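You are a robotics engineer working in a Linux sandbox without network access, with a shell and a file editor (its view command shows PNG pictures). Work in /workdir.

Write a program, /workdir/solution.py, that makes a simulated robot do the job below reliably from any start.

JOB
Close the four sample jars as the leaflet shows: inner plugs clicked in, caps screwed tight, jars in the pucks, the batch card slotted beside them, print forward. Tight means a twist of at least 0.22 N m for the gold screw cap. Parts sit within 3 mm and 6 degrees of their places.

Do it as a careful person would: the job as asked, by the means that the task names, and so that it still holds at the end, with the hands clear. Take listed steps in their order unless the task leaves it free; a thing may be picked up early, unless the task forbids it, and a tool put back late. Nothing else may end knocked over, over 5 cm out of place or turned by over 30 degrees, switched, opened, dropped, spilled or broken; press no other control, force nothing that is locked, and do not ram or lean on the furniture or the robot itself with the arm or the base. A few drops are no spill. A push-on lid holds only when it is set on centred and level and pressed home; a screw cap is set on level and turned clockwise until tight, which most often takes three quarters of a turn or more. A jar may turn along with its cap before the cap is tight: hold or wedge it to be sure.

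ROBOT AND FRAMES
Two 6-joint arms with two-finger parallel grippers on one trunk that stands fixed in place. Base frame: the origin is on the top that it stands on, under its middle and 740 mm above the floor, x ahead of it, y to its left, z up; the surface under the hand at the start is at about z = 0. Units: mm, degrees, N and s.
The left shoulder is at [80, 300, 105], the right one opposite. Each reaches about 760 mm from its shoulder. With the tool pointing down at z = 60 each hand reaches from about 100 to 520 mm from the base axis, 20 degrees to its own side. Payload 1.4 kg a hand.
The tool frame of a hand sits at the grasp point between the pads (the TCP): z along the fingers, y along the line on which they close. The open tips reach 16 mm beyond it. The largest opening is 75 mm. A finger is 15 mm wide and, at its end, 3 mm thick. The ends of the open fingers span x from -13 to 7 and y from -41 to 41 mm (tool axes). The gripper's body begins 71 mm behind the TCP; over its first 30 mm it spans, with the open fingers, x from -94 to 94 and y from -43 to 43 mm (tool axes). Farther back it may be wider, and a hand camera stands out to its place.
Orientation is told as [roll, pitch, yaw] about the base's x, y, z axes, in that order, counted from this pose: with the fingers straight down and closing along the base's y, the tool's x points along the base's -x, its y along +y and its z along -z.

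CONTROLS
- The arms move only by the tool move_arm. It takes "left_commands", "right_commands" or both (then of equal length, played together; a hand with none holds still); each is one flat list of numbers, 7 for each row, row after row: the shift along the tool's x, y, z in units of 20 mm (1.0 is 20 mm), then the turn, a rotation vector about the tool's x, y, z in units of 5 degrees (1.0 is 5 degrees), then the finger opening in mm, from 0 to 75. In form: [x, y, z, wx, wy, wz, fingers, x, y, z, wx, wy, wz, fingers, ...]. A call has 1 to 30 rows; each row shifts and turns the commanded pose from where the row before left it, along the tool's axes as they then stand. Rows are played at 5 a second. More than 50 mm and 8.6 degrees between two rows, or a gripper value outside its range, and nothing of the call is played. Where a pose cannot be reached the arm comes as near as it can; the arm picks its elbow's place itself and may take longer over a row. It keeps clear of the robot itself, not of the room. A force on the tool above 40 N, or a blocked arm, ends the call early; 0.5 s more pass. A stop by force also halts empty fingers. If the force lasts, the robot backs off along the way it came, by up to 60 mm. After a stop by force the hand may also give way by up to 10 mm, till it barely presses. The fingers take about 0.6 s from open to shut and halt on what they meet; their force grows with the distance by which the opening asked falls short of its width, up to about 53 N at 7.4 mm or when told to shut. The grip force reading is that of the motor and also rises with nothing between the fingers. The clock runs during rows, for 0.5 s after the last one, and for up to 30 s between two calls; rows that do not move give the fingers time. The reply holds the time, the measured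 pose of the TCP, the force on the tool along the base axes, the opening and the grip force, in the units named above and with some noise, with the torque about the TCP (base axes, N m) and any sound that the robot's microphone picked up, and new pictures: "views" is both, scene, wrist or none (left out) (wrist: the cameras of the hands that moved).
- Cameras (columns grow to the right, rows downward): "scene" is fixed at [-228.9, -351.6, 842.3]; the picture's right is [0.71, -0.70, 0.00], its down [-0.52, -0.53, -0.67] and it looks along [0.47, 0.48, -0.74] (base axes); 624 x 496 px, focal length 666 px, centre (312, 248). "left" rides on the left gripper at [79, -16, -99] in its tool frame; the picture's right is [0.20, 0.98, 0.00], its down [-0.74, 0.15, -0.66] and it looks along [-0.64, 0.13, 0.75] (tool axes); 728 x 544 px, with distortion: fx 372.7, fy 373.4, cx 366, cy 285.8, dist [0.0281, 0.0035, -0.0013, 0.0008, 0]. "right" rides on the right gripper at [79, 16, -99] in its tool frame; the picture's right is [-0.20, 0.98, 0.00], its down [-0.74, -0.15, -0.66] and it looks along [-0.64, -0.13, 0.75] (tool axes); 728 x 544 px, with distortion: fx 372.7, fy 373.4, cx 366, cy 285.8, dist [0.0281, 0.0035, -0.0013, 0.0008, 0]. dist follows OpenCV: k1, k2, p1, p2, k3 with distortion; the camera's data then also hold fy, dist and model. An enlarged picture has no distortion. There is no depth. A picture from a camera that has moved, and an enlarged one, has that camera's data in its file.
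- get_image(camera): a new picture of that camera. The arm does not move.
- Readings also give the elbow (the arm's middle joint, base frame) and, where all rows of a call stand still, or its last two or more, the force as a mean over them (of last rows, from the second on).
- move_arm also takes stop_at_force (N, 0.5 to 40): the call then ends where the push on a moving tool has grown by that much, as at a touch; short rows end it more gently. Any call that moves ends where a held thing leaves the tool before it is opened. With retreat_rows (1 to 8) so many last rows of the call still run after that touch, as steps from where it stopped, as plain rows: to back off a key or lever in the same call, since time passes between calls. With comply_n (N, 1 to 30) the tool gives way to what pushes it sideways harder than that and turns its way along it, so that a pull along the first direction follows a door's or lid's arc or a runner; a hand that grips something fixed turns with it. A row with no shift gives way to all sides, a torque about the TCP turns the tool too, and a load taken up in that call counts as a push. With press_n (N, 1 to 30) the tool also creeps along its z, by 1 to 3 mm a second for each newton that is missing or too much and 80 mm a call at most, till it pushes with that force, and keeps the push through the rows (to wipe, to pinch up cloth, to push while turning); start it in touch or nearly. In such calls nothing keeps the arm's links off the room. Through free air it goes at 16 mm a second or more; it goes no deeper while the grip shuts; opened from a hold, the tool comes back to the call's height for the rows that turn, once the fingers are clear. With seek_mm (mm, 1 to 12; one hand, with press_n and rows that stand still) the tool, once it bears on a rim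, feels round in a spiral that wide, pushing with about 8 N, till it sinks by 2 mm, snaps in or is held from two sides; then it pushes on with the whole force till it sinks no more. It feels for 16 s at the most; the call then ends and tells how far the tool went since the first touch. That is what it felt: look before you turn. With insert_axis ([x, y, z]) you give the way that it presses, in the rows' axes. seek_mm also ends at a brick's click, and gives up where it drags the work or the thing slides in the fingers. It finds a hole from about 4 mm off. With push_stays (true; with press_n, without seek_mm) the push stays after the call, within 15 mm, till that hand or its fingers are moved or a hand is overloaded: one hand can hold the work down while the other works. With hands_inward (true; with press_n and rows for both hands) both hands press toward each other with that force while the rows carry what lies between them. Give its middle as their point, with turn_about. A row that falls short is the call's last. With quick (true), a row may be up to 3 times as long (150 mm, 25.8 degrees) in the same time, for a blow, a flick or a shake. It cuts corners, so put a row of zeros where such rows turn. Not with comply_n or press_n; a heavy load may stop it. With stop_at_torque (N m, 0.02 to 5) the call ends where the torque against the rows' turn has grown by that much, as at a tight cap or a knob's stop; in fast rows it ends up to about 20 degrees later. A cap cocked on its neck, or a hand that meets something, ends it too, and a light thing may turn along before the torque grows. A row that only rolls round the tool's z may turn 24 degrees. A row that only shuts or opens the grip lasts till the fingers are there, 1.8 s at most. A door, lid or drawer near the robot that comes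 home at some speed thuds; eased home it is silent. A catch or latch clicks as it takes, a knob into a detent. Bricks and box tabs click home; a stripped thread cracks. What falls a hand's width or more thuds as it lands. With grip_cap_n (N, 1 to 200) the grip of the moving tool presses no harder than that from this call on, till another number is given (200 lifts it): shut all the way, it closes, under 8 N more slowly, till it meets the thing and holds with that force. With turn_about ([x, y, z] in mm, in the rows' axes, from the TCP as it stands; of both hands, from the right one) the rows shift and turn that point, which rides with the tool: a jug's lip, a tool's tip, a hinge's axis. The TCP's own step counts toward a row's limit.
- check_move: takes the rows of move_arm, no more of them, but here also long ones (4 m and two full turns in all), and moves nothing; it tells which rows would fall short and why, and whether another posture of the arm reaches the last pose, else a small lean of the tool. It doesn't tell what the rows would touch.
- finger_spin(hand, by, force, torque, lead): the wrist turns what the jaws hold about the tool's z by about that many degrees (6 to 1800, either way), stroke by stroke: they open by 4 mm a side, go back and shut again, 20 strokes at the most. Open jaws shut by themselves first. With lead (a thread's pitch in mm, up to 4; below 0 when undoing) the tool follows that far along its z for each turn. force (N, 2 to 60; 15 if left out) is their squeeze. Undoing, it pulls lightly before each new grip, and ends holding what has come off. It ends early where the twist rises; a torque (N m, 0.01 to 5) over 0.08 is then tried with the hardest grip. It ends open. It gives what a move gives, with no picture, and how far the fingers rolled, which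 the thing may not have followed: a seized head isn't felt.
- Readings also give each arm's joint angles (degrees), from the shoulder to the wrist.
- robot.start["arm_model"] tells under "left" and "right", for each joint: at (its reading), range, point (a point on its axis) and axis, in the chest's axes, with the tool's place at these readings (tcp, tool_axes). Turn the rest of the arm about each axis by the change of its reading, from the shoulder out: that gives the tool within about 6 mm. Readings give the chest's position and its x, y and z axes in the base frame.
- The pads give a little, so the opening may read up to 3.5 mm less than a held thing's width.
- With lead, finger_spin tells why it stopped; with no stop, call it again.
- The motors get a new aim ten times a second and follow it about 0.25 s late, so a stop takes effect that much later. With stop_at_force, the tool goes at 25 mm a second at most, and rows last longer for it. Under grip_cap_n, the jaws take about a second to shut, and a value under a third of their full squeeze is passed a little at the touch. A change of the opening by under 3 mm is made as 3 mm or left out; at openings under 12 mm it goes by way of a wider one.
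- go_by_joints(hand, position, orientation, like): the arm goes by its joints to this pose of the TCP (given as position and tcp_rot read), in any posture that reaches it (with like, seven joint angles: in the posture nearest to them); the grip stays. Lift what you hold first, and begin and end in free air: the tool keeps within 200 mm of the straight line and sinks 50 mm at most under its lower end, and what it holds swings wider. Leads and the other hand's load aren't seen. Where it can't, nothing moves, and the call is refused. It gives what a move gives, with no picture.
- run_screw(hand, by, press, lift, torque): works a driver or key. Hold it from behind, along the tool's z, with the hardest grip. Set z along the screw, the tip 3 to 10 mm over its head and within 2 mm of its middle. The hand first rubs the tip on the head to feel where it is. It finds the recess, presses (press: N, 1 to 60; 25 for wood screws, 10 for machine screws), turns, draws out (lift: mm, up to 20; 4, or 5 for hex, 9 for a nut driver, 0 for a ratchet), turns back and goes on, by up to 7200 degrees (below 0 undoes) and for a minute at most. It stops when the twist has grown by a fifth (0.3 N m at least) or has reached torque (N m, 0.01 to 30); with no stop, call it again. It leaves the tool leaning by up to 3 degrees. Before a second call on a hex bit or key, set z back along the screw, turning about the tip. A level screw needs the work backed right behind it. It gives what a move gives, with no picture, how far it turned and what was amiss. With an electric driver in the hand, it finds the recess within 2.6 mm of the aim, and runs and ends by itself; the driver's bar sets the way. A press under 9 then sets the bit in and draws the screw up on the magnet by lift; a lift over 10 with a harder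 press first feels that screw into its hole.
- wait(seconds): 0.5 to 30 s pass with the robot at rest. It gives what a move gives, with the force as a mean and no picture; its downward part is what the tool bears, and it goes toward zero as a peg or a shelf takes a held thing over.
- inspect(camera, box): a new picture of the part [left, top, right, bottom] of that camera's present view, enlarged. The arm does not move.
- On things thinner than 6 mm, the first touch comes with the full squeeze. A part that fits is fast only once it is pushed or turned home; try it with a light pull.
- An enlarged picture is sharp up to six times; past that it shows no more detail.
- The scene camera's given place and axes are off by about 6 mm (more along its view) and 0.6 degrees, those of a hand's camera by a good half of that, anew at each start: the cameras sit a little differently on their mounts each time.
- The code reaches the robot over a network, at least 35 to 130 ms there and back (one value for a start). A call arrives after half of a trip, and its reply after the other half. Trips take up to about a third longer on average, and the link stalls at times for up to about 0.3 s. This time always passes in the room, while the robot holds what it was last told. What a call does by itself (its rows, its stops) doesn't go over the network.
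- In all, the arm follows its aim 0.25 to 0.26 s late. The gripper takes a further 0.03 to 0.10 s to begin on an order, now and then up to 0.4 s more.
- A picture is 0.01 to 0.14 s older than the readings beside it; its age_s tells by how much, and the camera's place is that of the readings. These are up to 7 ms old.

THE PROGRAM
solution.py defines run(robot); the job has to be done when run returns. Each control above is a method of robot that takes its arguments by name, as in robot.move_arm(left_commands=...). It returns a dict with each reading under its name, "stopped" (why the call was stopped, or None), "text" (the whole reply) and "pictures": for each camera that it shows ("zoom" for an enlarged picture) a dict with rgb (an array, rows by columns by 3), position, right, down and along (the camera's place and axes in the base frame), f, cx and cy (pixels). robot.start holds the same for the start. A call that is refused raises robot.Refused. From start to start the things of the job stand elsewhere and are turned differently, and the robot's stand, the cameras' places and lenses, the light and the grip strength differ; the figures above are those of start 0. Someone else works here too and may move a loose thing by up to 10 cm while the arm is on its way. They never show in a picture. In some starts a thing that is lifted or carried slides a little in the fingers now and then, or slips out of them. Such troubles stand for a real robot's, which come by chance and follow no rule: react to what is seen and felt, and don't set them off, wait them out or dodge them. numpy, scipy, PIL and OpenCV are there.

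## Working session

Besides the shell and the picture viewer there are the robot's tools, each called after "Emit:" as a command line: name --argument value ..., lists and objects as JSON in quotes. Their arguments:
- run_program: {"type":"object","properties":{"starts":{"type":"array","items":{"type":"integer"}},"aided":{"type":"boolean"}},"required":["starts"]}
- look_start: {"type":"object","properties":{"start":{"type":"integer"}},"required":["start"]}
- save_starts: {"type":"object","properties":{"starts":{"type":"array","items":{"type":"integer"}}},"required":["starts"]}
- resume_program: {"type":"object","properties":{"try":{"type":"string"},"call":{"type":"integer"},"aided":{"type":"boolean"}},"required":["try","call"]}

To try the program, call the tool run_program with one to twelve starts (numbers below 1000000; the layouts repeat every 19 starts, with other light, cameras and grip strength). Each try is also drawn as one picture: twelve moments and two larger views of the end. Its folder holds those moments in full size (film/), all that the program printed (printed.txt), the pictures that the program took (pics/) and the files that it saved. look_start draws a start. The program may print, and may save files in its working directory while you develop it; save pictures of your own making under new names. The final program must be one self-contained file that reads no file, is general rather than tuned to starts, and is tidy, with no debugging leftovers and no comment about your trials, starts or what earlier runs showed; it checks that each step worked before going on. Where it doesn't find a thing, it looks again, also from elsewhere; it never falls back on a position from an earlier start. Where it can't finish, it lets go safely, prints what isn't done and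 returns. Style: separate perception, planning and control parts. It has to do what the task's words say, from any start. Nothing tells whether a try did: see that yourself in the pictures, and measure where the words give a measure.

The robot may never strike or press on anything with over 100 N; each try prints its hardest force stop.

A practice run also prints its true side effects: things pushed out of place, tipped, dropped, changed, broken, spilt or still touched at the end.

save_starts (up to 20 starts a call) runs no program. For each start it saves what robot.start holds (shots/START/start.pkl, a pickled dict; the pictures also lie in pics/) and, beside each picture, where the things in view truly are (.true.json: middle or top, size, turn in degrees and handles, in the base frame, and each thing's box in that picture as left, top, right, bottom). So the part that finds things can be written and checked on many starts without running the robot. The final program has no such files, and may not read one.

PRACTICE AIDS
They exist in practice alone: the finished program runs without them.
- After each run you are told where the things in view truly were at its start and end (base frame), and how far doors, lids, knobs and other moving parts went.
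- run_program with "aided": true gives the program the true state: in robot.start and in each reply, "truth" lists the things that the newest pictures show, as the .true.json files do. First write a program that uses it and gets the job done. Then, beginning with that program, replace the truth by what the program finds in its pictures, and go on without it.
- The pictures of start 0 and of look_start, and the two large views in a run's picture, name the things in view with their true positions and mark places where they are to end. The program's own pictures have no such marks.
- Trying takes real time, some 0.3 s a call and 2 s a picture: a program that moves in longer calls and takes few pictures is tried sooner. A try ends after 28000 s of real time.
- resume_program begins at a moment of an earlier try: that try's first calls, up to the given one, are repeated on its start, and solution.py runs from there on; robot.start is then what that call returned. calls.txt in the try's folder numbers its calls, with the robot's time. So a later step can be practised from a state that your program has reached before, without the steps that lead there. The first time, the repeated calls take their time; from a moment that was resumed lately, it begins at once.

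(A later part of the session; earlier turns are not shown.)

```bash
cd /workdir && wc -l src/* && cat src/60_planning.py
```

```text
  184 src/10_geometry.py
  188 src/20_vision.py
  382 src/30_parts.py
  128 src/40_calibration.py
  128 src/50_scene.py
  269 src/60_planning.py
  184 src/70_arm.py
  290 src/80_hands.py
  253 src/90_job.py
 2006 total


# =============================================================================
# Planning: where a hand can be, how it gets there, and which hand does what
# =============================================================================

WIDEST = 75.0
TRAVEL_HEIGHT = 125.0       # of an empty hand
CARRY_HEIGHT = 55.0         # of a carried part's underside
HOVER = 6.0                 # between a part and what it is about to meet
LEAST_MARGIN = 3.0          # degrees that the joints keep from their limits
TIP_CORNERS = np.array([[6.0, 0.0, 17.0], [-10.0, 0.0, 17.0]])
BODY_BEGINS = -55.0         # along the tool's z
LEANS = (12, 5, 19, 26, -2, 33, -10, -20, -30, 40)

# Bearing toward the other arm, distance from the arm's foot, height, further turn of the hand, lean.
LOOKOUTS = [(20, 250, 230, 0, 22), (55, 250, 230, 0, 22), (80, 200, 170, 0, 8), (45, 190, 150, 0, 1),
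            (0, 190, 150, 70, 1), (-30, 190, 150, 70, 1), (-35, 220, 190, 0, 11), (-15, 250, 230, 0, 22),
            (-20, 190, 150, -70, 1), (-75, 190, 150, 70, 1)]
RESTING = (-45, 200, 170, 0, 10)


def lookout_pose(arm, lookout, aside=0.0):
    inward = -np.sign(arm.foot[1])
    angle, distance, height, further, lean = lookout
    tool = pose(arm.foot + distance * direction(inward * (angle + aside)) + height * UP,
                hand_rotation(inward * (angle + aside + further), lean))
    return eased(arm, tool)


def viewpoint(arm, target, standoff, further=0.0, least_lean=0.0):
    """A reachable pose from which the fingers point at a target, which their camera then sees freely."""
    heading = bearing(target - arm.foot) + further
    for lean in np.arange(least_lean, 70.0, 2.0):
        rotation = hand_rotation(heading, lean)
        tool = pose(target - standoff * rotation[:, 2], rotation)
        tool = raised(tool, max(0.0, TRAVEL_HEIGHT - tool[2, 3]))
        if arm.margin(tool) > 2 * LEAST_MARGIN:
            return tool
    return None


def rack_viewpoints(arm, scene):
    """Poses from which to search for the rack, the likeliest first."""
    tools = []
    if scene.rack is not None:
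        pucks = sorted(apply(scene.rack, PUCKS), key=lambda puck: gap(puck, arm.foot))
        tools += [viewpoint(arm, puck, standoff, least_lean=20.0) for standoff in (210, 160) for puck in pucks[:2]]
    tools += [lookout_pose(arm, lookout, aside) for aside in (0, -15, 15) for lookout in LOOKOUTS[:2]]
    return [tool for tool in tools if tool is not None]


def leaned_into_reach(arm, tool, axis=None, pivot=None):
    """The pose with the fingertips swung outward by as little as brings it into reach, and that angle."""
    across = np.cross(direction(bearing(tool[:3, 3] - arm.foot)), UP)
    axis = across if axis is None else axis * np.sign(axis @ across)
    for angle in np.arange(0.0, 40.0, 1.5):
        leaned = turned_about(tool, tool[:3, 3] if pivot is None else pivot, angle * axis)
        if arm.margin(leaned) > LEAST_MARGIN:
            return leaned, angle
    return tool, math.inf


def hand_points(opening):
    """Points on the outside of the fingers, the gripper's body and its camera, in the tool's frame."""
    fingers = []
    for z in np.linspace(FINGER_TIP, BODY_BEGINS, 9):
        front = np.interp(-z, [-FINGER_TIP, -BODY_BEGINS], [-11.0, -93.0])
        thickness = np.interp(-z, [-FINGER_TIP, 12.0, -BODY_BEGINS], [3.5, 9.0, 29.0])
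        fingers += itertools.product((7.0, front / 2, front), (-opening / 2 - thickness, opening / 2 + thickness), [z])
        fingers += itertools.product([front], (-opening / 2, opening / 2), [z])
    body = itertools.product(np.linspace(-93.0, 10.0, 5), (-43, -21, 0, 21, 43), [BODY_BEGINS])
    camera = itertools.product((76, 104), (-30, 0, 30), (-86, -120))
    return np.array([*fingers, *body, *camera])


def underside_points(kind):
    if kind is CARD:
        return np.array([[0.0, y, 0.0] for y in range(-30, 31, 10)])
    return Outline.circle([0, 0, 0], kind.radius, count=12).points


def clearance(points, cylinders):
    """The least distance of points from upright cylinders (x, y, radius, top)."""
    beside = np.linalg.norm(points[:, None, :2] - cylinders[:, :2], axis=2) - cylinders[:, 2]
    return np.maximum(beside, points[:, None, 2] - cylinders[:, 3]).min(initial=math.inf)


def room_from_own_arm(arm, tool):
    """Roughly how far the hand keeps from its own foot and upper arm; the robot has the last word on this."""
    reading, joints, _ = arm.kinematics.chain(arm.calibration.posture_for(tool)[0])
    balls = np.array([[80, -16 * np.sign(arm.foot[1]), -146, 70],
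                      [0, -37, 0, 55], [0, 37, 0, 55], [-10, -44, -61, 70], [-10, 44, -61, 70]])
    centres = apply(reading, balls[:, :3])
    from_foot = distances_to_segment(centres, arm.foot, arm.foot + joints[1, 2] * UP) - 8.0
    return (np.minimum(from_foot, distances_to_segment(centres, joints[1], joints[2])) - balls[:, 3]).min()


def eased(arm, tool):
    """A pose in free air, leaned and shifted outward by as little as brings it into reach and off the own arm."""
    outward = direction(bearing(tool[:3, 3] - arm.foot))
    for shift in np.arange(0.0, 49.0, 8.0):
        result = leaned_into_reach(arm, shifted(tool, shift * outward))[0]
        if room_from_own_arm(arm, result) > 6.0:
            break
    return result


def room_for(arm, tool, points, obstacles):
    """How far the hand keeps from obstacles, the trunk and the other arm, and its body from the table."""
    placed = apply(tool, points)
    columns = [[0.0, 0.0, 60.0, math.inf], [arm.foot[0], -arm.foot[1], 140.0, math.inf]]
    return min(clearance(placed, np.r_[obstacles, columns]), placed[points[:, 2] <= BODY_BEGINS, 2].min() - 3.0)


def route(arm, scene, goal):
    """Poses that lead straight up, across by the joints at a height that clears everything, and down."""
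    points, lowest = hand_points(WIDEST), TRAVEL_HEIGHT
    if arm.load:
        points = np.r_[points, apply(arm.load.in_tool, underside_points(arm.load.kind))]
        lowest = CARRY_HEIGHT - (goal[:3, :3] @ arm.load.in_tool[:3, 3])[2]
    ends, obstacles = (arm.tool, goal), scene.obstacles()

    def lifted(tool, height):
        return eased(arm, raised(tool, height - tool[2, 3])) if height > tool[2, 3] + 1 else tool
    for height in np.arange(lowest, lowest + 91.0, 15.0):
        first, last = (arm.kinematics.solve(lifted(end, height))[0] for end in ends)
        count = max(1, math.ceil(np.abs((last - first) / [3.5, 3.5, 4.5, 7, 7, 7]).max()))
        across = [arm.kinematics.chain(angles)[0] for angles in np.linspace(first, last, count + 1)]
        across = [raised(tool, max(0.0, height - tool[2, 3])) for tool in across]
        if all(clearance(apply(tool, points), obstacles) > 11.0 for tool in across):
            break
    up, down = ([lifted(end, z) for z in np.arange(end[2, 3] + 25.0, height - 10.0, 25.0)] for end in ends)
    return up + [eased(arm, tool) for tool in across] + down[::-1] + [goal]


def grip_in_part(kind, lean):
    """The tool's pose in the frame of an upright part, with the part's axis through the pads."""
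    rotation = hand_rotation(0.0, lean)
    lowest = min((rotation @ corner)[2] for corner in TIP_CORNERS)
    return pose([-(rotation @ [-1.0, 0, 12.0])[0], 0.0, kind.tips_at - lowest], rotation)


def spun(part, angle):
    """A part turned anticlockwise about its own axis."""
    return part @ pose(rotation=turn([0, 0, angle]))


@dataclass
class Stance:
    """A hand at a part: the part's pose, turned to suit the hand, and the tool's pose in the part's frame."""
    merit: float
    part: np.ndarray
    grip: np.ndarray

    def tool(self, height=0.0, clockwise=0.0):
        return raised(spun(self.part, -clockwise), height) @ self.grip


def stances_at(arm, scene, part, grip, opening, hover, stroke=0.0, least_margin=LEAST_MARGIN):
    """The headings of a hand at a round part that leave reach and room for a clockwise stroke, the best first."""
    outward = bearing(part[:3, 3] - arm.foot) - bearing(part[:3, 0]) + stroke / 2
    if max(arm.margin(spun(part, outward + further) @ grip) for further in (-70, 0, 70)) < -20.0:
        return []
    stances, obstacles, points = [], scene.obstacles(but=part[:3, 3]), hand_points(opening)
    for further in range(-90, 91, 15):
        stance = Stance(0.0, spun(part, outward + further), grip)
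        tools = [stance.tool(0.0, angle) for angle in np.linspace(0.0, stroke, 1 + math.ceil(stroke / 30.0))]
        margin = min(arm.margin(tool) for tool in [stance.tool(hover), *tools])
        room = margin > least_margin and min(room_for(arm, tool, points, obstacles) for tool in tools)
        if room > 1.0:
            room = min(room, 10.0, *(room_from_own_arm(arm, tool) - 5.0 for tool in tools))
            stance.merit = room + 0.5 * min(margin, 8.0) - 0.03 * abs(further)
            stances += [stance] * bool(room > -12.0)
    return sorted(stances, key=lambda stance: -stance.merit)


def finger_hover(kind):
    """How far over its grip the open hand is clear of a part."""
    return kind.height - kind.tips_at + HOVER


@dataclass
class Transfer:
    """One hand taking a thing from where it stands to a place."""
    merit: float
    arm: object
    thing: Thing
    stance: Stance
    place: np.ndarray


def direct_transfers(arm, scene, things, place):
    """The ways in which one arm can take one of some round things to a place."""
    kind, transfers = things[0].kind, []
    stroke = kind.first_turn if scene.on_rack(place[:3, 3]) else 0.0
    for lean in LEANS:
        grip = grip_in_part(kind, lean)
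        for target in stances_at(arm, scene, place, grip, kind.grip_opening, kind.entry + 2 * HOVER, stroke)[:1]:
            for thing in things:
                effort = 0.08 * abs(lean - LEANS[0]) + stretch(arm, thing.position, place[:3, 3]) / 3e4
                for source in stances_at(arm, scene, thing.pose, grip, kind.grip_opening, finger_hover(kind))[:3]:
                    transfers.append(Transfer((source.merit + target.merit) / 2 - effort, arm, thing, source, place))
    return transfers


def best_first(transfers, most):
    return sorted(transfers, key=lambda transfer: -transfer.merit)[:most]


def free_spots(scene, kind, cost, but=None):
    """Places on the bare table in front of the rack with room all round, the cheapest first."""
    obstacles = scene.obstacles(but)
    spots = [np.array([x, y, 0.0]) for x in range(170, 400, 20) for y in range(-400, 620, 20)]
    spots = [spot for spot in spots if clearance(spot[None], obstacles) > kind.radius + 30.0
             and not scene.on_rack(spot, kind.radius + 15.0)]
    return [pose(spot) for spot in sorted(spots, key=cost)]


def stretch(arm, *points):
    """A measure of how far points lie from where an arm works with ease."""
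    return sum((gap(point, arm.foot) - 250.0) ** 2 for point in points)


def round_transfers(arms, scene, kind, place):
    """Ways to get a thing of a kind to a place, the best first; last come those to a spot on the way there."""
    things = [thing for thing in scene.of_kind(kind) if scene.on_rack(thing.position)] or scene.of_kind(kind)
    yield from best_first([way for arm in arms for way in direct_transfers(arm, scene, things, place)], 8)
    taker = min(arms, key=lambda arm: gap(place[:3, 3], arm.foot))
    for arm, thing in sorted(itertools.product(arms, things), key=lambda pair: gap(pair[0].foot, pair[1].position)):
        spots = free_spots(scene, kind, lambda spot: 2 * stretch(arm, spot) + stretch(taker, spot))
        for spot in spots[:24:6]:
            yield from best_first(direct_transfers(arm, scene, [thing], spot), 12)


def card_lean(arm, stance, height, about_underside=False):
    """The pose at a height over a stance at the card, leaning out of the card's plane as reach needs, and that lean."""
    pivot = raised(stance.part, height)[:3, 3] if about_underside else None
    return leaned_into_reach(arm, stance.tool(height), stance.part[:3, 1], pivot)


def card_path(arm, stance, heights, about_underside=False):
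    return [card_lean(arm, stance, height, about_underside)[0] for height in heights]


def between_pads(card_in_tool):
    """The card's pose in the tool's frame once the pads have drawn it flat between them."""
    normal = card_in_tool[:3, 0]
    flat = turned_about(card_in_tool, np.zeros(3), np.degrees(np.cross(normal, [0, np.sign(normal[1]), 0])))
    flat[1, 3] = 0.0
    return flat


def card_transfers(arms, scene, kind, slot):
    """The grips on the card's faces with which one hand reaches both its stand and the slot, the best first."""
    ways, card = [], scene.of_kind(kind)[0]
    around_card, around_slot = scene.obstacles(but=card.position), scene.obstacles(but=slot[:3, 3])
    for arm, heading, lean in itertools.product(arms, (90, -90), range(-20, 61, 10)):
        for along, higher in ((0, 0), (-12, 0), (12, 0), (0, 15)):
            grip = pose([0, along, higher], turn([0, 0, heading])) @ grip_in_part(CARD, lean)
            source, target = Stance(0.0, card.pose, grip), Stance(0.0, slot, grip)
            taken, pick_lean = card_lean(arm, source, 0.0)
            slot_lean = card_lean(arm, target, CARD.entry, True)[1] if pick_lean < 14.0 else math.inf
            if slot_lean < 8.0:
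                room = min(room_for(arm, taken, hand_points(CARD.grip_opening), around_card),
                           room_for(arm, target.tool(), hand_points(16.0), around_slot))
                merit = min(room, 10.0) - pick_lean - 2 * slot_lean - 0.05 * (abs(lean - 10) + abs(along) + higher)
                ways += [Transfer(merit, arm, card, source, slot)] * bool(room > 2.0)
    return best_first(ways, 8)
```

```bash
cd /workdir && cat src/80_hands.py
```

```text
# =============================================================================
# Control: looking for things, picking them up and setting them down
# =============================================================================

class Hands:
    """The two arms, of which one works while the other is parked."""

    LOOK_HEIGHT = 75.0      # over a grip, for a first look at what is to be gripped

    def __init__(self, robot):
        self.link = Link(robot)
        self.arms = [Arm(self.link, side) for side in ("left", "right")]
        self.scene = Scene()

    def nearest(self, place):
        return min(self.arms, key=lambda arm: gap(place[:3, 3], arm.foot))

    def holding(self, kind):
        return next((arm for arm in self.arms if arm.load and arm.load.kind is kind), None)

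    # ---- free moves

    def park(self, arm):
        if not arm.parked:
            arm.move(*route(arm, self.scene, lookout_pose(arm, RESTING)))
            arm.parked = True

    def make_way_for(self, arm):
        for other in self.arms:
            if other is not arm:
                self.park(other)

    def can_go(self, arm, goal, *then):
        """Whether the robot lets the hand travel to a goal, and on through some poses."""
        self.make_way_for(arm)
        return arm.could_follow(route(arm, self.scene, goal) + list(then))

    def travel(self, arm, tool):
        self.make_way_for(arm)
        arm.parked = False
        arm.move(*route(arm, self.scene, tool), rest=1)
        if distance_and_angle(arm.tool, tool)[0] > 6.0:
            arm.settle(tool, within=3.0)

    def rise(self, arm, height, axis=None):
        """Straight up; where reach needs it the hand leans, about an axis if one is given."""
        heights = np.linspace(0.0, height, 4)[1:]
        arm.move(*(leaned_into_reach(arm, raised(arm.tool, z), axis)[0] for z in heights), stride=16.0, rest=1)

    # ---- looking

    def look(self, arm):
        """A picture by which the arm's calibration has been corrected, where it shows the rack."""
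        view = arm.look()
        self.scene.locate(view)
        return view

    def views_of(self, place, standoff):
        """Pictures of a place from one side after another, taken by the nearer hand."""
        arm = self.nearest(place)
        for further in (0.0, 50.0, -50.0):
            tool = viewpoint(arm, place[:3, 3], standoff, further)
            if tool is not None and self.can_go(arm, tool):
                arm.opening = WIDEST
                self.travel(arm, tool)
                yield self.look(arm)

    def calibrate(self):
        """Each hand finds its own fingers and then the rack."""
        for arm in self.arms:
            fingers_found = arm.find_fingers(View(self.link.robot.start["pictures"][arm.side]))
            for tool in rack_viewpoints(arm, self.scene):
                self.travel(arm, tool)
                fingers_found = fingers_found or arm.find_fingers(arm.look())
                if self.scene.acquire(arm.look()):
                    break
            else:
                raise Trouble(f"the {arm.side} hand's camera did not find the rack")

    def survey(self, done):
        """Look over the table from one place after another until `done()` holds."""
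        for aside, arm, lookout in itertools.product((0.0, 17.0), self.arms, LOOKOUTS):
            tool = lookout_pose(arm, lookout, aside)
            if not done() and self.can_go(arm, tool):
                arm.opening = WIDEST
                self.travel(arm, tool)
                self.scene.take_in(self.look(arm))

    def look_for(self, kind, place, first_view=None):
        """Look round a place until every part of a kind is accounted for again."""
        for view in itertools.chain([first_view] if first_view else [], self.views_of(place, 170.0)):
            self.scene.take_in(view)
            if self.scene.unaccounted(kind) <= 0:
                return

    def find(self, kind):
        """Make sure that a loose thing of a kind is known."""
        self.survey(lambda: self.scene.of_kind(kind))
        if not self.scene.of_kind(kind):
            raise Trouble(f"no loose {kind.name} is to be seen")

    def sight(self, arm, thing):
        """Measure a thing under the hand; if it has been moved, look for it and raise Trouble."""
        view = self.look(arm)
        if not self.scene.confirm(view, thing):
            self.scene.things.remove(thing)
            self.look_for(thing.kind, thing.pose, view)
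            raise Trouble(f"a {thing.kind.name} was no longer where it had been seen")

    # ---- picking up

    def can_pick(self, transfer):
        """Whether the robot lets the hand get to a grip, and a little past it."""
        arm, stance = transfer.arm, transfer.stance
        over, down = eased(arm, stance.tool(self.LOOK_HEIGHT)), leaned_into_reach(arm, stance.tool())[0]
        return self.can_go(arm, over, down, shifted(down, -3.0 * direction(bearing(down[:3, 3] - arm.foot))))

    def lower_round(self, arm, tools):
        """Lower the open fingers round something, and check that they got down."""
        arm.move(*tools, stride=8.0)
        if arm.tool[2, 3] < tools[-1][2, 3] + 8.0:
            arm.settle(tools[-1])
        if arm.tool[2, 3] > tools[-1][2, 3] + 3.5:
            raise Trouble("the fingers met something on their way down")

    def shut_on(self, arm, kind, force):
        """Shut the fingers, and check that they stop at the width of a kind of part."""
        arm.set_fingers(0.0, force)
        width = arm.width
        if not max(kind.grip_width / 4, kind.grip_width - 4.5) < width < kind.grip_width + 1.5:
            arm.set_fingers(kind.grip_opening)
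            raise Trouble(f"the fingers shut to {width:.1f} mm, which is no {kind.name}")

    def take(self, arm, thing, part):
        self.shut_on(arm, thing.kind, thing.kind.grip_force)
        arm.load = Load(thing.kind, inverse(arm.tool) @ part, thing.pose)
        self.scene.take_away(thing)

    def pick_round(self, transfer):
        arm, thing, stance = transfer.arm, transfer.thing, transfer.stance
        hover, arm.opening = finger_hover(thing.kind), thing.kind.grip_opening
        self.travel(arm, eased(arm, stance.tool(self.LOOK_HEIGHT)))
        self.sight(arm, thing)
        stance.part[:3, 3] = thing.position
        arm.move(stance.tool(hover + 10.0), stance.tool(hover), stride=20.0)
        self.sight(arm, thing)
        stance.part[:3, 3] = thing.position
        arm.settle(stance.tool(hover), within=1.8)
        self.lower_round(arm, [stance.tool()])
        self.take(arm, thing, stance.part)
        arm.move(stance.tool(hover), stride=10.0)

    def pick_card(self, transfer):
        arm, card, stance = transfer.arm, transfer.thing, transfer.stance
        arm.opening = CARD.grip_opening
        for height in (self.LOOK_HEIGHT, 55.0):
            self.travel(arm, *card_path(arm, stance, [height]))
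            self.sight(arm, card)
            stance.part = card.pose
        arm.settle(*card_path(arm, stance, [55.0]), within=1.8)
        self.lower_round(arm, card_path(arm, stance, [40.0, 25.0, 12.0, 0.0]))
        self.take(arm, card, card.pose)
        arm.load.in_tool = between_pads(arm.load.in_tool)
        arm.move(*card_path(arm, stance, [6.0, 12.0, 20.0, 32.0]), stride=5.0)

    # ---- carrying and setting down

    def watch_load(self, arm):
        """Measure how the held part sits in the fingers, and the arm against the rack."""
        load, view = arm.load, arm.look()
        fit = view.measure_held(load.kind.held_outline, load.in_tool, load.kind.slides_by)
        if fit.good(0.5, 25):
            load.in_tool = view.in_tool(fit)
        self.scene.locate(view, [Thing(load.kind, view.tool @ load.in_tool, 1.0)])

    def hold_over(self, arm, place, height):
        """Bring the held part over a place, looking until the aim holds; returns the stance there."""
        def aim():
            stance = Stance(0.0, place, inverse(arm.load.in_tool))
            return card_path(arm, stance, [height], True)[0] if arm.load.kind is CARD else stance.tool(height)
        self.travel(arm, leaned_into_reach(arm, raised(aim(), 12.0))[0])
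        self.watch_load(arm)
        for _ in range(4):
            aimed = arm.calibration.reading_for(aim())
            arm.move(aim(), stride=15.0, rest=1)
            self.watch_load(arm)
            if max(distance_and_angle(aimed, arm.calibration.reading_for(aim()))) < 1.5:
                break
        return Stance(0.0, place, inverse(arm.load.in_tool))

    def lower_into(self, arm, place, over, *way_in):
        """Lower the held part from just over a place; tells whether it got there."""
        kind = arm.load.kind
        arm.move(over, stride=10.0)
        arm.settle(over)
        arm.move(*way_in, stride=4.0, rest=1)
        if kind is not PLUG and arm.stands_proud_of(place):
            self.wiggle_down(arm, place, way_in[-1])
        return not arm.stands_proud_of(place) and gap(arm.held[:3, 3], place[:3, 3]) < kind.play

    def wiggle_down(self, arm, place, tool):
        """Bear down on what has caught on a rim, and push it a little way to one side after another."""
        across, along = place[:3, 0], place[:3, 1]
        for side, force in itertools.product((-across, across, -along, along), (1.2, 2.2, 3.2)):
            if arm.stands_proud_of(place) and (arm.held[:3, 3] - place[:3, 3]) @ side < 2.5:
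                arm.push([raised(tool, arm.tool[2, 3] - tool[2, 3] - 2.0)], force * side - 3.0 * UP, stride=6.0)
        arm.move(tool, stride=4.0, rest=1)

    def set_down_round(self, arm, place):
        """Set the held round part down at a place, still gripping it; returns the stance there."""
        kind, grip = arm.load.kind, inverse(arm.load.in_tool)
        in_rack = self.scene.on_rack(place[:3, 3])
        entry, lowest, stroke = (kind.entry, kind.lowered_to, kind.first_turn) if in_rack else (4.0, -2.0, 0.0)
        stances = stances_at(arm, self.scene, place, grip, kind.grip_opening, entry + HOVER, stroke, least_margin=1.0)
        stance = next((each for each in stances if self.can_go(arm, each.tool(entry + HOVER), each.tool())), None)
        if stance is None:
            raise Trouble(f"the {arm.side} hand cannot set the {kind.name} down as it holds it")
        for _ in range(3):
            stance = self.hold_over(arm, stance.part, entry + HOVER)
            if self.lower_into(arm, place, stance.tool(entry + 3.5), stance.tool(lowest)):
                return stance
            arm.move(stance.tool(entry + HOVER), stride=10.0)
        raise Trouble(f"the {kind.name} did not go down into its place")

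    def insert_card(self, arm, slot):
        for _ in range(3):
            stance = self.hold_over(arm, slot, CARD.entry + HOVER)
            if self.lower_into(arm, slot, *card_path(arm, stance, [CARD.entry + 3.5, 10.0, 5.0, CARD.lowered_to], True)):
                return
            arm.move(raised(arm.tool, CARD.entry + HOVER + slot[2, 3] - arm.held[2, 3]), stride=6.0)
        raise Trouble("the card did not go into the slot")

    def let_go(self, arm):
        """Ease the grip, open the fingers and lift them clear of what they held."""
        kind, arm.load = arm.load.kind, None
        arm.set_fingers(arm.width + 3.5)
        arm.set_fingers(16.0 if kind is CARD else kind.grip_opening)
        self.rise(arm, max(45.0, finger_hover(kind) + 10.0), np.cross(arm.tool[:3, 1], UP) if kind is CARD else None)

    def put_on_table(self, arm, spot):
        stance = self.set_down_round(arm, spot)
        self.scene.things.append(Thing(arm.load.kind, stance.part, 0.5))
        self.let_go(arm)

    def put_aside(self, arm):
        """Free a hand: the card goes back into its stand, another part onto the bare table."""
        load = arm.load
        if load.kind is CARD:
            self.insert_card(arm, load.origin)
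            self.scene.things.append(Thing(CARD, load.origin, 0.5))
            self.let_go(arm)
            return
        spots = free_spots(self.scene, load.kind, lambda spot: stretch(arm, spot) + 10.0 * gap(spot, arm.tool[:3, 3]))
        for spot in spots[:40:4]:
            if stances_at(arm, self.scene, spot, inverse(load.in_tool), load.kind.grip_opening, 2 * HOVER):
                self.put_on_table(arm, spot)
                return
        raise Trouble(f"there is no room to put the {load.kind.name} down")

    def fetch(self, kind, place):
        """Pick up a thing of a kind with a hand that can take it to a place; returns that arm."""
        for _ in range(3):
            if self.holding(kind):
                return self.holding(kind)
            self.find(kind)
            transfers = (card_transfers if kind is CARD else round_transfers)(self.arms, self.scene, kind, place)
            transfer = next((each for each in transfers if self.can_pick(each)), None)
            if transfer is None:
                self.scene.things = [thing for thing in self.scene.things if thing.kind is not kind]
                raise Trouble(f"no hand gets at a {kind.name}")
            (self.pick_card if kind is CARD else self.pick_round)(transfer)
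            if transfer.place is not place:
                self.put_on_table(transfer.arm, transfer.place)
        raise Trouble(f"no hand gets a {kind.name} to its place")

    # ---- after trouble

    def recover(self):
        """Put down what a hand still holds, lift the hands clear, and look for what they have lost."""
        for arm in self.arms:
            if arm.load and arm.load.kind is not CARD:
                self.put_aside(arm)
            elif not arm.load and not arm.parked:
                arm.set_fingers(max(arm.opening, min(WIDEST, arm.width + 12.0)))
                self.rise(arm, max(10.0, TRAVEL_HEIGHT - arm.tool[2, 3]))
            if arm.lost:
                kind, arm.lost = arm.lost, None
                self.look_for(kind, levelled(arm.tool, 0.0))
```

```bash
cd /workdir && cat src/90_job.py
```

```text
# =============================================================================
# The job, in the leaflet's order
# =============================================================================

TIGHT = 0.22                # N m
SLANT = 30.0                # degrees by which a push from the upright wedges a jar in its puck


class Job:
    """Jars into the pucks, plugs, caps, card. Each step checks its result and may be tried again."""

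    TRIES = 6
    PLUG_FORCES = (34, 38)
    RUNNING_FORCES = (14, 14, 14)
    TIGHTENING_FORCES = (36, 36, 38, 38, 38)

    def __init__(self, robot):
        self.hands = Hands(robot)
        self.scene, self.link = self.hands.scene, self.hands.link
        self.clicked = set()    # the pucks whose plugs were heard to click in
        self.undone = []

    def do(self):
        self.hands.calibrate()
        self.hands.survey(lambda: all(self.scene.unaccounted(kind) <= 0 for kind in KINDS))
        pucks = range(len(PUCKS))
        for what, step in (("jar", self.set_jar), ("plug", self.fit_plug), ("cap", self.screw_cap)):
            pucks = [index for index in pucks if self.attempt(f"the {what} of puck {index + 1}", step, index)]
        self.attempt("the batch card", self.slot_card)

    def attempt(self, what, step, *arguments):
        for _ in range(self.TRIES):
            try:
                step(*arguments)
                return True
            except Trouble as trouble:
                reason = trouble
                print(f"{what}: {reason}")
            with contextlib.suppress(Trouble):
                self.hands.recover()
        self.undone.append(f"{what} ({reason})")
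        return False

    def finish(self):
        """Leave the hands empty and clear, and tell what is not done."""
        for arm in self.hands.arms:
            with contextlib.suppress(Trouble):
                if arm.load:
                    self.hands.put_aside(arm)
            with contextlib.suppress(Trouble):
                self.hands.park(arm)
        for what in self.undone:
            print(f"Not done: {what}")

    # ---- checking a place in the rack

    def find_at_seat(self, arm, kind, index):
        """The pose of the part at a place in the rack; if it looks amiss, it is looked at from other sides."""
        views = itertools.chain([self.hands.look(arm)], self.hands.views_of(self.scene.seat(kind, index), 130.0))
        amiss = []
        for view in views:
            part = self.scene.measure_seated(view, kind, index)
            if part is not None and self.scene.lies_well(part, kind, index):
                return part
            amiss += [] if part is None else [part]
            if len(amiss) == (1 if kind is PLUG else 2):
                break
        if not amiss:
            self.scene.seated.remove((kind, index))
            self.hands.look_for(kind, levelled(self.scene.seat(kind, index), 0.0))
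            raise Trouble(f"the {kind.name} is not to be seen at its place")
        return amiss[-1]

    def check_seated(self, arm, kind, index):
        """A part that does not lie well counts as loose again, and is the next to be picked up."""
        part = self.find_at_seat(arm, kind, index)
        if not self.scene.lies_well(part, kind, index):
            self.scene.seated.remove((kind, index))
            self.scene.things.append(Thing(kind, part, 1.0))
            raise Trouble(f"the {kind.name} does not lie well at its place")

    def stand_over(self, kind, index, leans, strokes=(0.0,)):
        """Bring the nearer hand over a part in the rack; returns the arm, its stance and the stroke it has room for."""
        seat = self.scene.seat(kind, index)
        arm = self.hands.nearest(seat)
        for stroke, lean in itertools.product(strokes, leans):
            grip = grip_in_part(kind, lean)
            for stance in stances_at(arm, self.scene, seat, grip, kind.grip_opening, finger_hover(kind), stroke):
                arm.opening = kind.grip_opening
                self.hands.travel(arm, leaned_into_reach(arm, stance.tool(45.0))[0])
                return arm, stance, stroke
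        raise Trouble(f"no hand gets at the {kind.name}")

    # ---- jars

    def set_jar(self, index):
        seat = self.scene.seat(JAR, index)
        arm = self.hands.nearest(seat)
        if (JAR, index) not in self.scene.seated:
            arm = self.hands.fetch(JAR, seat)
            self.hands.set_down_round(arm, seat)
            self.scene.seated.append((JAR, index))
            self.hands.let_go(arm)
        self.check_seated(arm, JAR, index)

    # ---- plugs

    def fit_plug(self, index):
        if (PLUG, index) not in self.scene.seated:
            seat = self.scene.seat(PLUG, index)
            arm = self.hands.fetch(PLUG, seat)
            self.link.heard()
            self.hands.set_down_round(arm, seat)
            self.scene.seated.append((PLUG, index))
            self.hands.let_go(arm)
        for _ in range(4):
            arm, stance, _ = self.stand_over(PLUG, index, (12, 19, 26, 33))
            plug = self.find_at_seat(arm, PLUG, index)
            if self.scene.lies_well(plug, PLUG, index):
                return self.press_plug(arm, stance, index)
            self.straighten_plug(arm, stance, plug)
        raise Trouble("the plug does not lie level in the jar's mouth")

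    def fingertip_over(self, arm, stance, point):
        """Shut the fingers and hold their tip just over a point; returns the pose in which it touches."""
        rotation = stance.tool()[:3, :3]
        touching = pose(point - rotation @ TIP_CORNERS[0], rotation)
        if distance_and_angle(arm.tool, touching)[1] > 10.0:
            self.hands.travel(arm, leaned_into_reach(arm, raised(touching, 40.0))[0])
        arm.set_fingers(0.0, 10.0)
        arm.move(raised(touching, HOVER + 3.0), stride=15.0)
        arm.settle(raised(touching, HOVER + 3.0), within=1.3)
        return touching

    def straighten_plug(self, arm, stance, plug):
        """Press the raised side of a crooked plug down on the jar's rim, and draw the plug into the mouth."""
        offset = (plug[:3, 3] - stance.part[:3, 3]) * [1, 1, 0]
        raised_side = direction(bearing(offset - 17.0 * plug[:3, 2]))
        point = stance.part[:3, 3] + offset + 15.0 * raised_side + (PLUG.entry + PLUG_HEIGHT) * UP
        flat = self.fingertip_over(arm, stance, point)
        centred = shifted(flat, -offset - 1.5 * raised_side - 3.5 * UP)
        arm.push([flat], -2.0 * UP, stride=3.0, rest=1)
        arm.push([centred], -2.0 * UP - 1.5 * raised_side, stride=1.5, rest=1)
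        arm.move(raised(centred, 3 * HOVER), stride=6.0)

    def press_plug(self, arm, stance, index):
        """Press firmly on the plug's middle with the shut fingers, and harder if it does not click in."""
        touching = self.fingertip_over(arm, stance, apply(stance.part, PLUG_HEIGHT * UP))
        arm.move(touching, stride=4.0, rest=1)
        for force in self.PLUG_FORCES:
            try:
                arm.push([touching], -force * UP, stride=5.0, rest=1)
            finally:
                if self.link.heard("snap", "click"):
                    self.clicked.add(index)
            if index in self.clicked:
                break
        arm.move(touching, raised(touching, 2 * HOVER), stride=12.0)
        if index not in self.clicked:
            raise Trouble("the plug did not click in")

    # ---- caps

    def screw_cap(self, index):
        if (CAP, index) not in self.scene.seated:
            seat = self.scene.seat(CAP, index)
            arm = self.hands.fetch(CAP, seat)
            stance = self.hands.set_down_round(arm, seat)
            self.scene.seated.append((CAP, index))
            self.turn_cap(arm, stance, CAP.first_turn, -7.0 * UP)
            self.hands.let_go(arm)
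        self.tighten_cap(index)

    def turn_cap(self, arm, stance, stroke, force):
        """One clockwise stroke under a push."""
        arm.push([stance.tool()], force, stride=8.0)
        arm.push([stance.tool(0.0, angle) for angle in np.linspace(0.0, stroke, math.ceil(stroke / 6.0))[1:]], force)
        arm.move(stance.tool(0.0, stroke), stride=12.0)

    def feel_twist(self, arm, stance, angles, force, enough=math.inf):
        """Turn clockwise step by step under a push; returns the mean twist felt over the last steps."""
        twists, last = [], angles[0]
        arm.push([stance.tool(0.0, last)], force, stride=8.0)
        for angle in angles[1:]:
            arm.push([stance.tool(0.0, (last + angle) / 2), stance.tool(0.0, angle)], force)
            twists.append(arm.twist_about(stance.part[:3, 3]))
            last = angle
            if len(twists) > 5 and np.mean(twists[-5:]) > enough:
                break
        arm.move(stance.tool(0.0, last), stride=12.0)
        return np.mean(twists[-5:])

    def regrip(self, arm, stance):
        """Take the open fingers back to the beginning of a stroke, and shut them on the cap."""
        arm.set_fingers(CAP.grip_opening)
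        turned = wrapped(bearing(stance.tool()[:3, 1]) - bearing(arm.tool[:3, 1]))
        arm.move(*(stance.tool(0.0, angle) for angle in np.linspace(turned, 0.0, 2 + int(abs(turned) / 7.5))[1:]))
        arm.settle(stance.tool(), within=1.3)
        self.hands.shut_on(arm, CAP, 200.0)

    def tighten_cap(self, index):
        """Screw the cap down, stroke by stroke; a slanting push holds the jar against the wall of its puck."""
        arm, stance, stroke = self.stand_over(CAP, index, (30, 24), (104.0, 80.0, 56.0))
        self.check_seated(arm, CAP, index)
        outward = direction(bearing(stance.part[:3, 3] - arm.foot))
        slanting = math.sin(math.radians(SLANT)) * outward - math.cos(math.radians(SLANT)) * UP
        angles, hover = np.arange(0.0, stroke + 1.0, 8.0), finger_hover(CAP)
        self.hands.travel(arm, stance.tool(hover))
        arm.settle(stance.tool(hover), within=1.8)
        self.hands.lower_round(arm, [stance.tool()])
        friction, twist = self.feel_twist(arm, stance, angles[:8], 0.0 * UP), 0.0
        self.link.heard()
        for force in self.RUNNING_FORCES:
            self.regrip(arm, stance)
            self.turn_cap(arm, stance, stroke, force * slanting)
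        for force in self.TIGHTENING_FORCES:
            if twist < TIGHT + 0.07:
                self.regrip(arm, stance)
                felt = self.feel_twist(arm, stance, angles, force * slanting, friction + TIGHT + 0.07)
                twist = max(twist, felt - friction)
        arm.set_fingers(CAP.grip_opening)
        self.hands.rise(arm, 45.0)
        self.check_seated(arm, CAP, index)
        if self.link.heard("crack"):
            self.undone.append(f"the thread of cap {index + 1}, which cracked")
        elif twist < TIGHT + 0.02:
            raise Trouble(f"the cap took a twist of only {twist:.2f} N m")
        print(f"cap {index + 1} is tight at {twist:.2f} N m")

    # ---- the card

    def slot_card(self):
        slot = self.scene.seat(CARD, 0)
        arm = self.hands.nearest(slot)
        if (CARD, 0) not in self.scene.seated:
            arm = self.hands.fetch(CARD, slot)
            self.hands.insert_card(arm, slot)
            self.scene.seated.append((CARD, 0))
            self.hands.let_go(arm)
        arm.opening = WIDEST
        self.hands.travel(arm, viewpoint(arm, slot[:3, 3] + 40.0 * UP, 110.0, least_lean=15.0))
        self.check_seated(arm, CARD, 0)


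def run(robot):
    job = Job(robot)
    try:
        job.do()
    except Trouble as trouble:
        job.undone.append(f"the job ({trouble})")
    job.finish()
```

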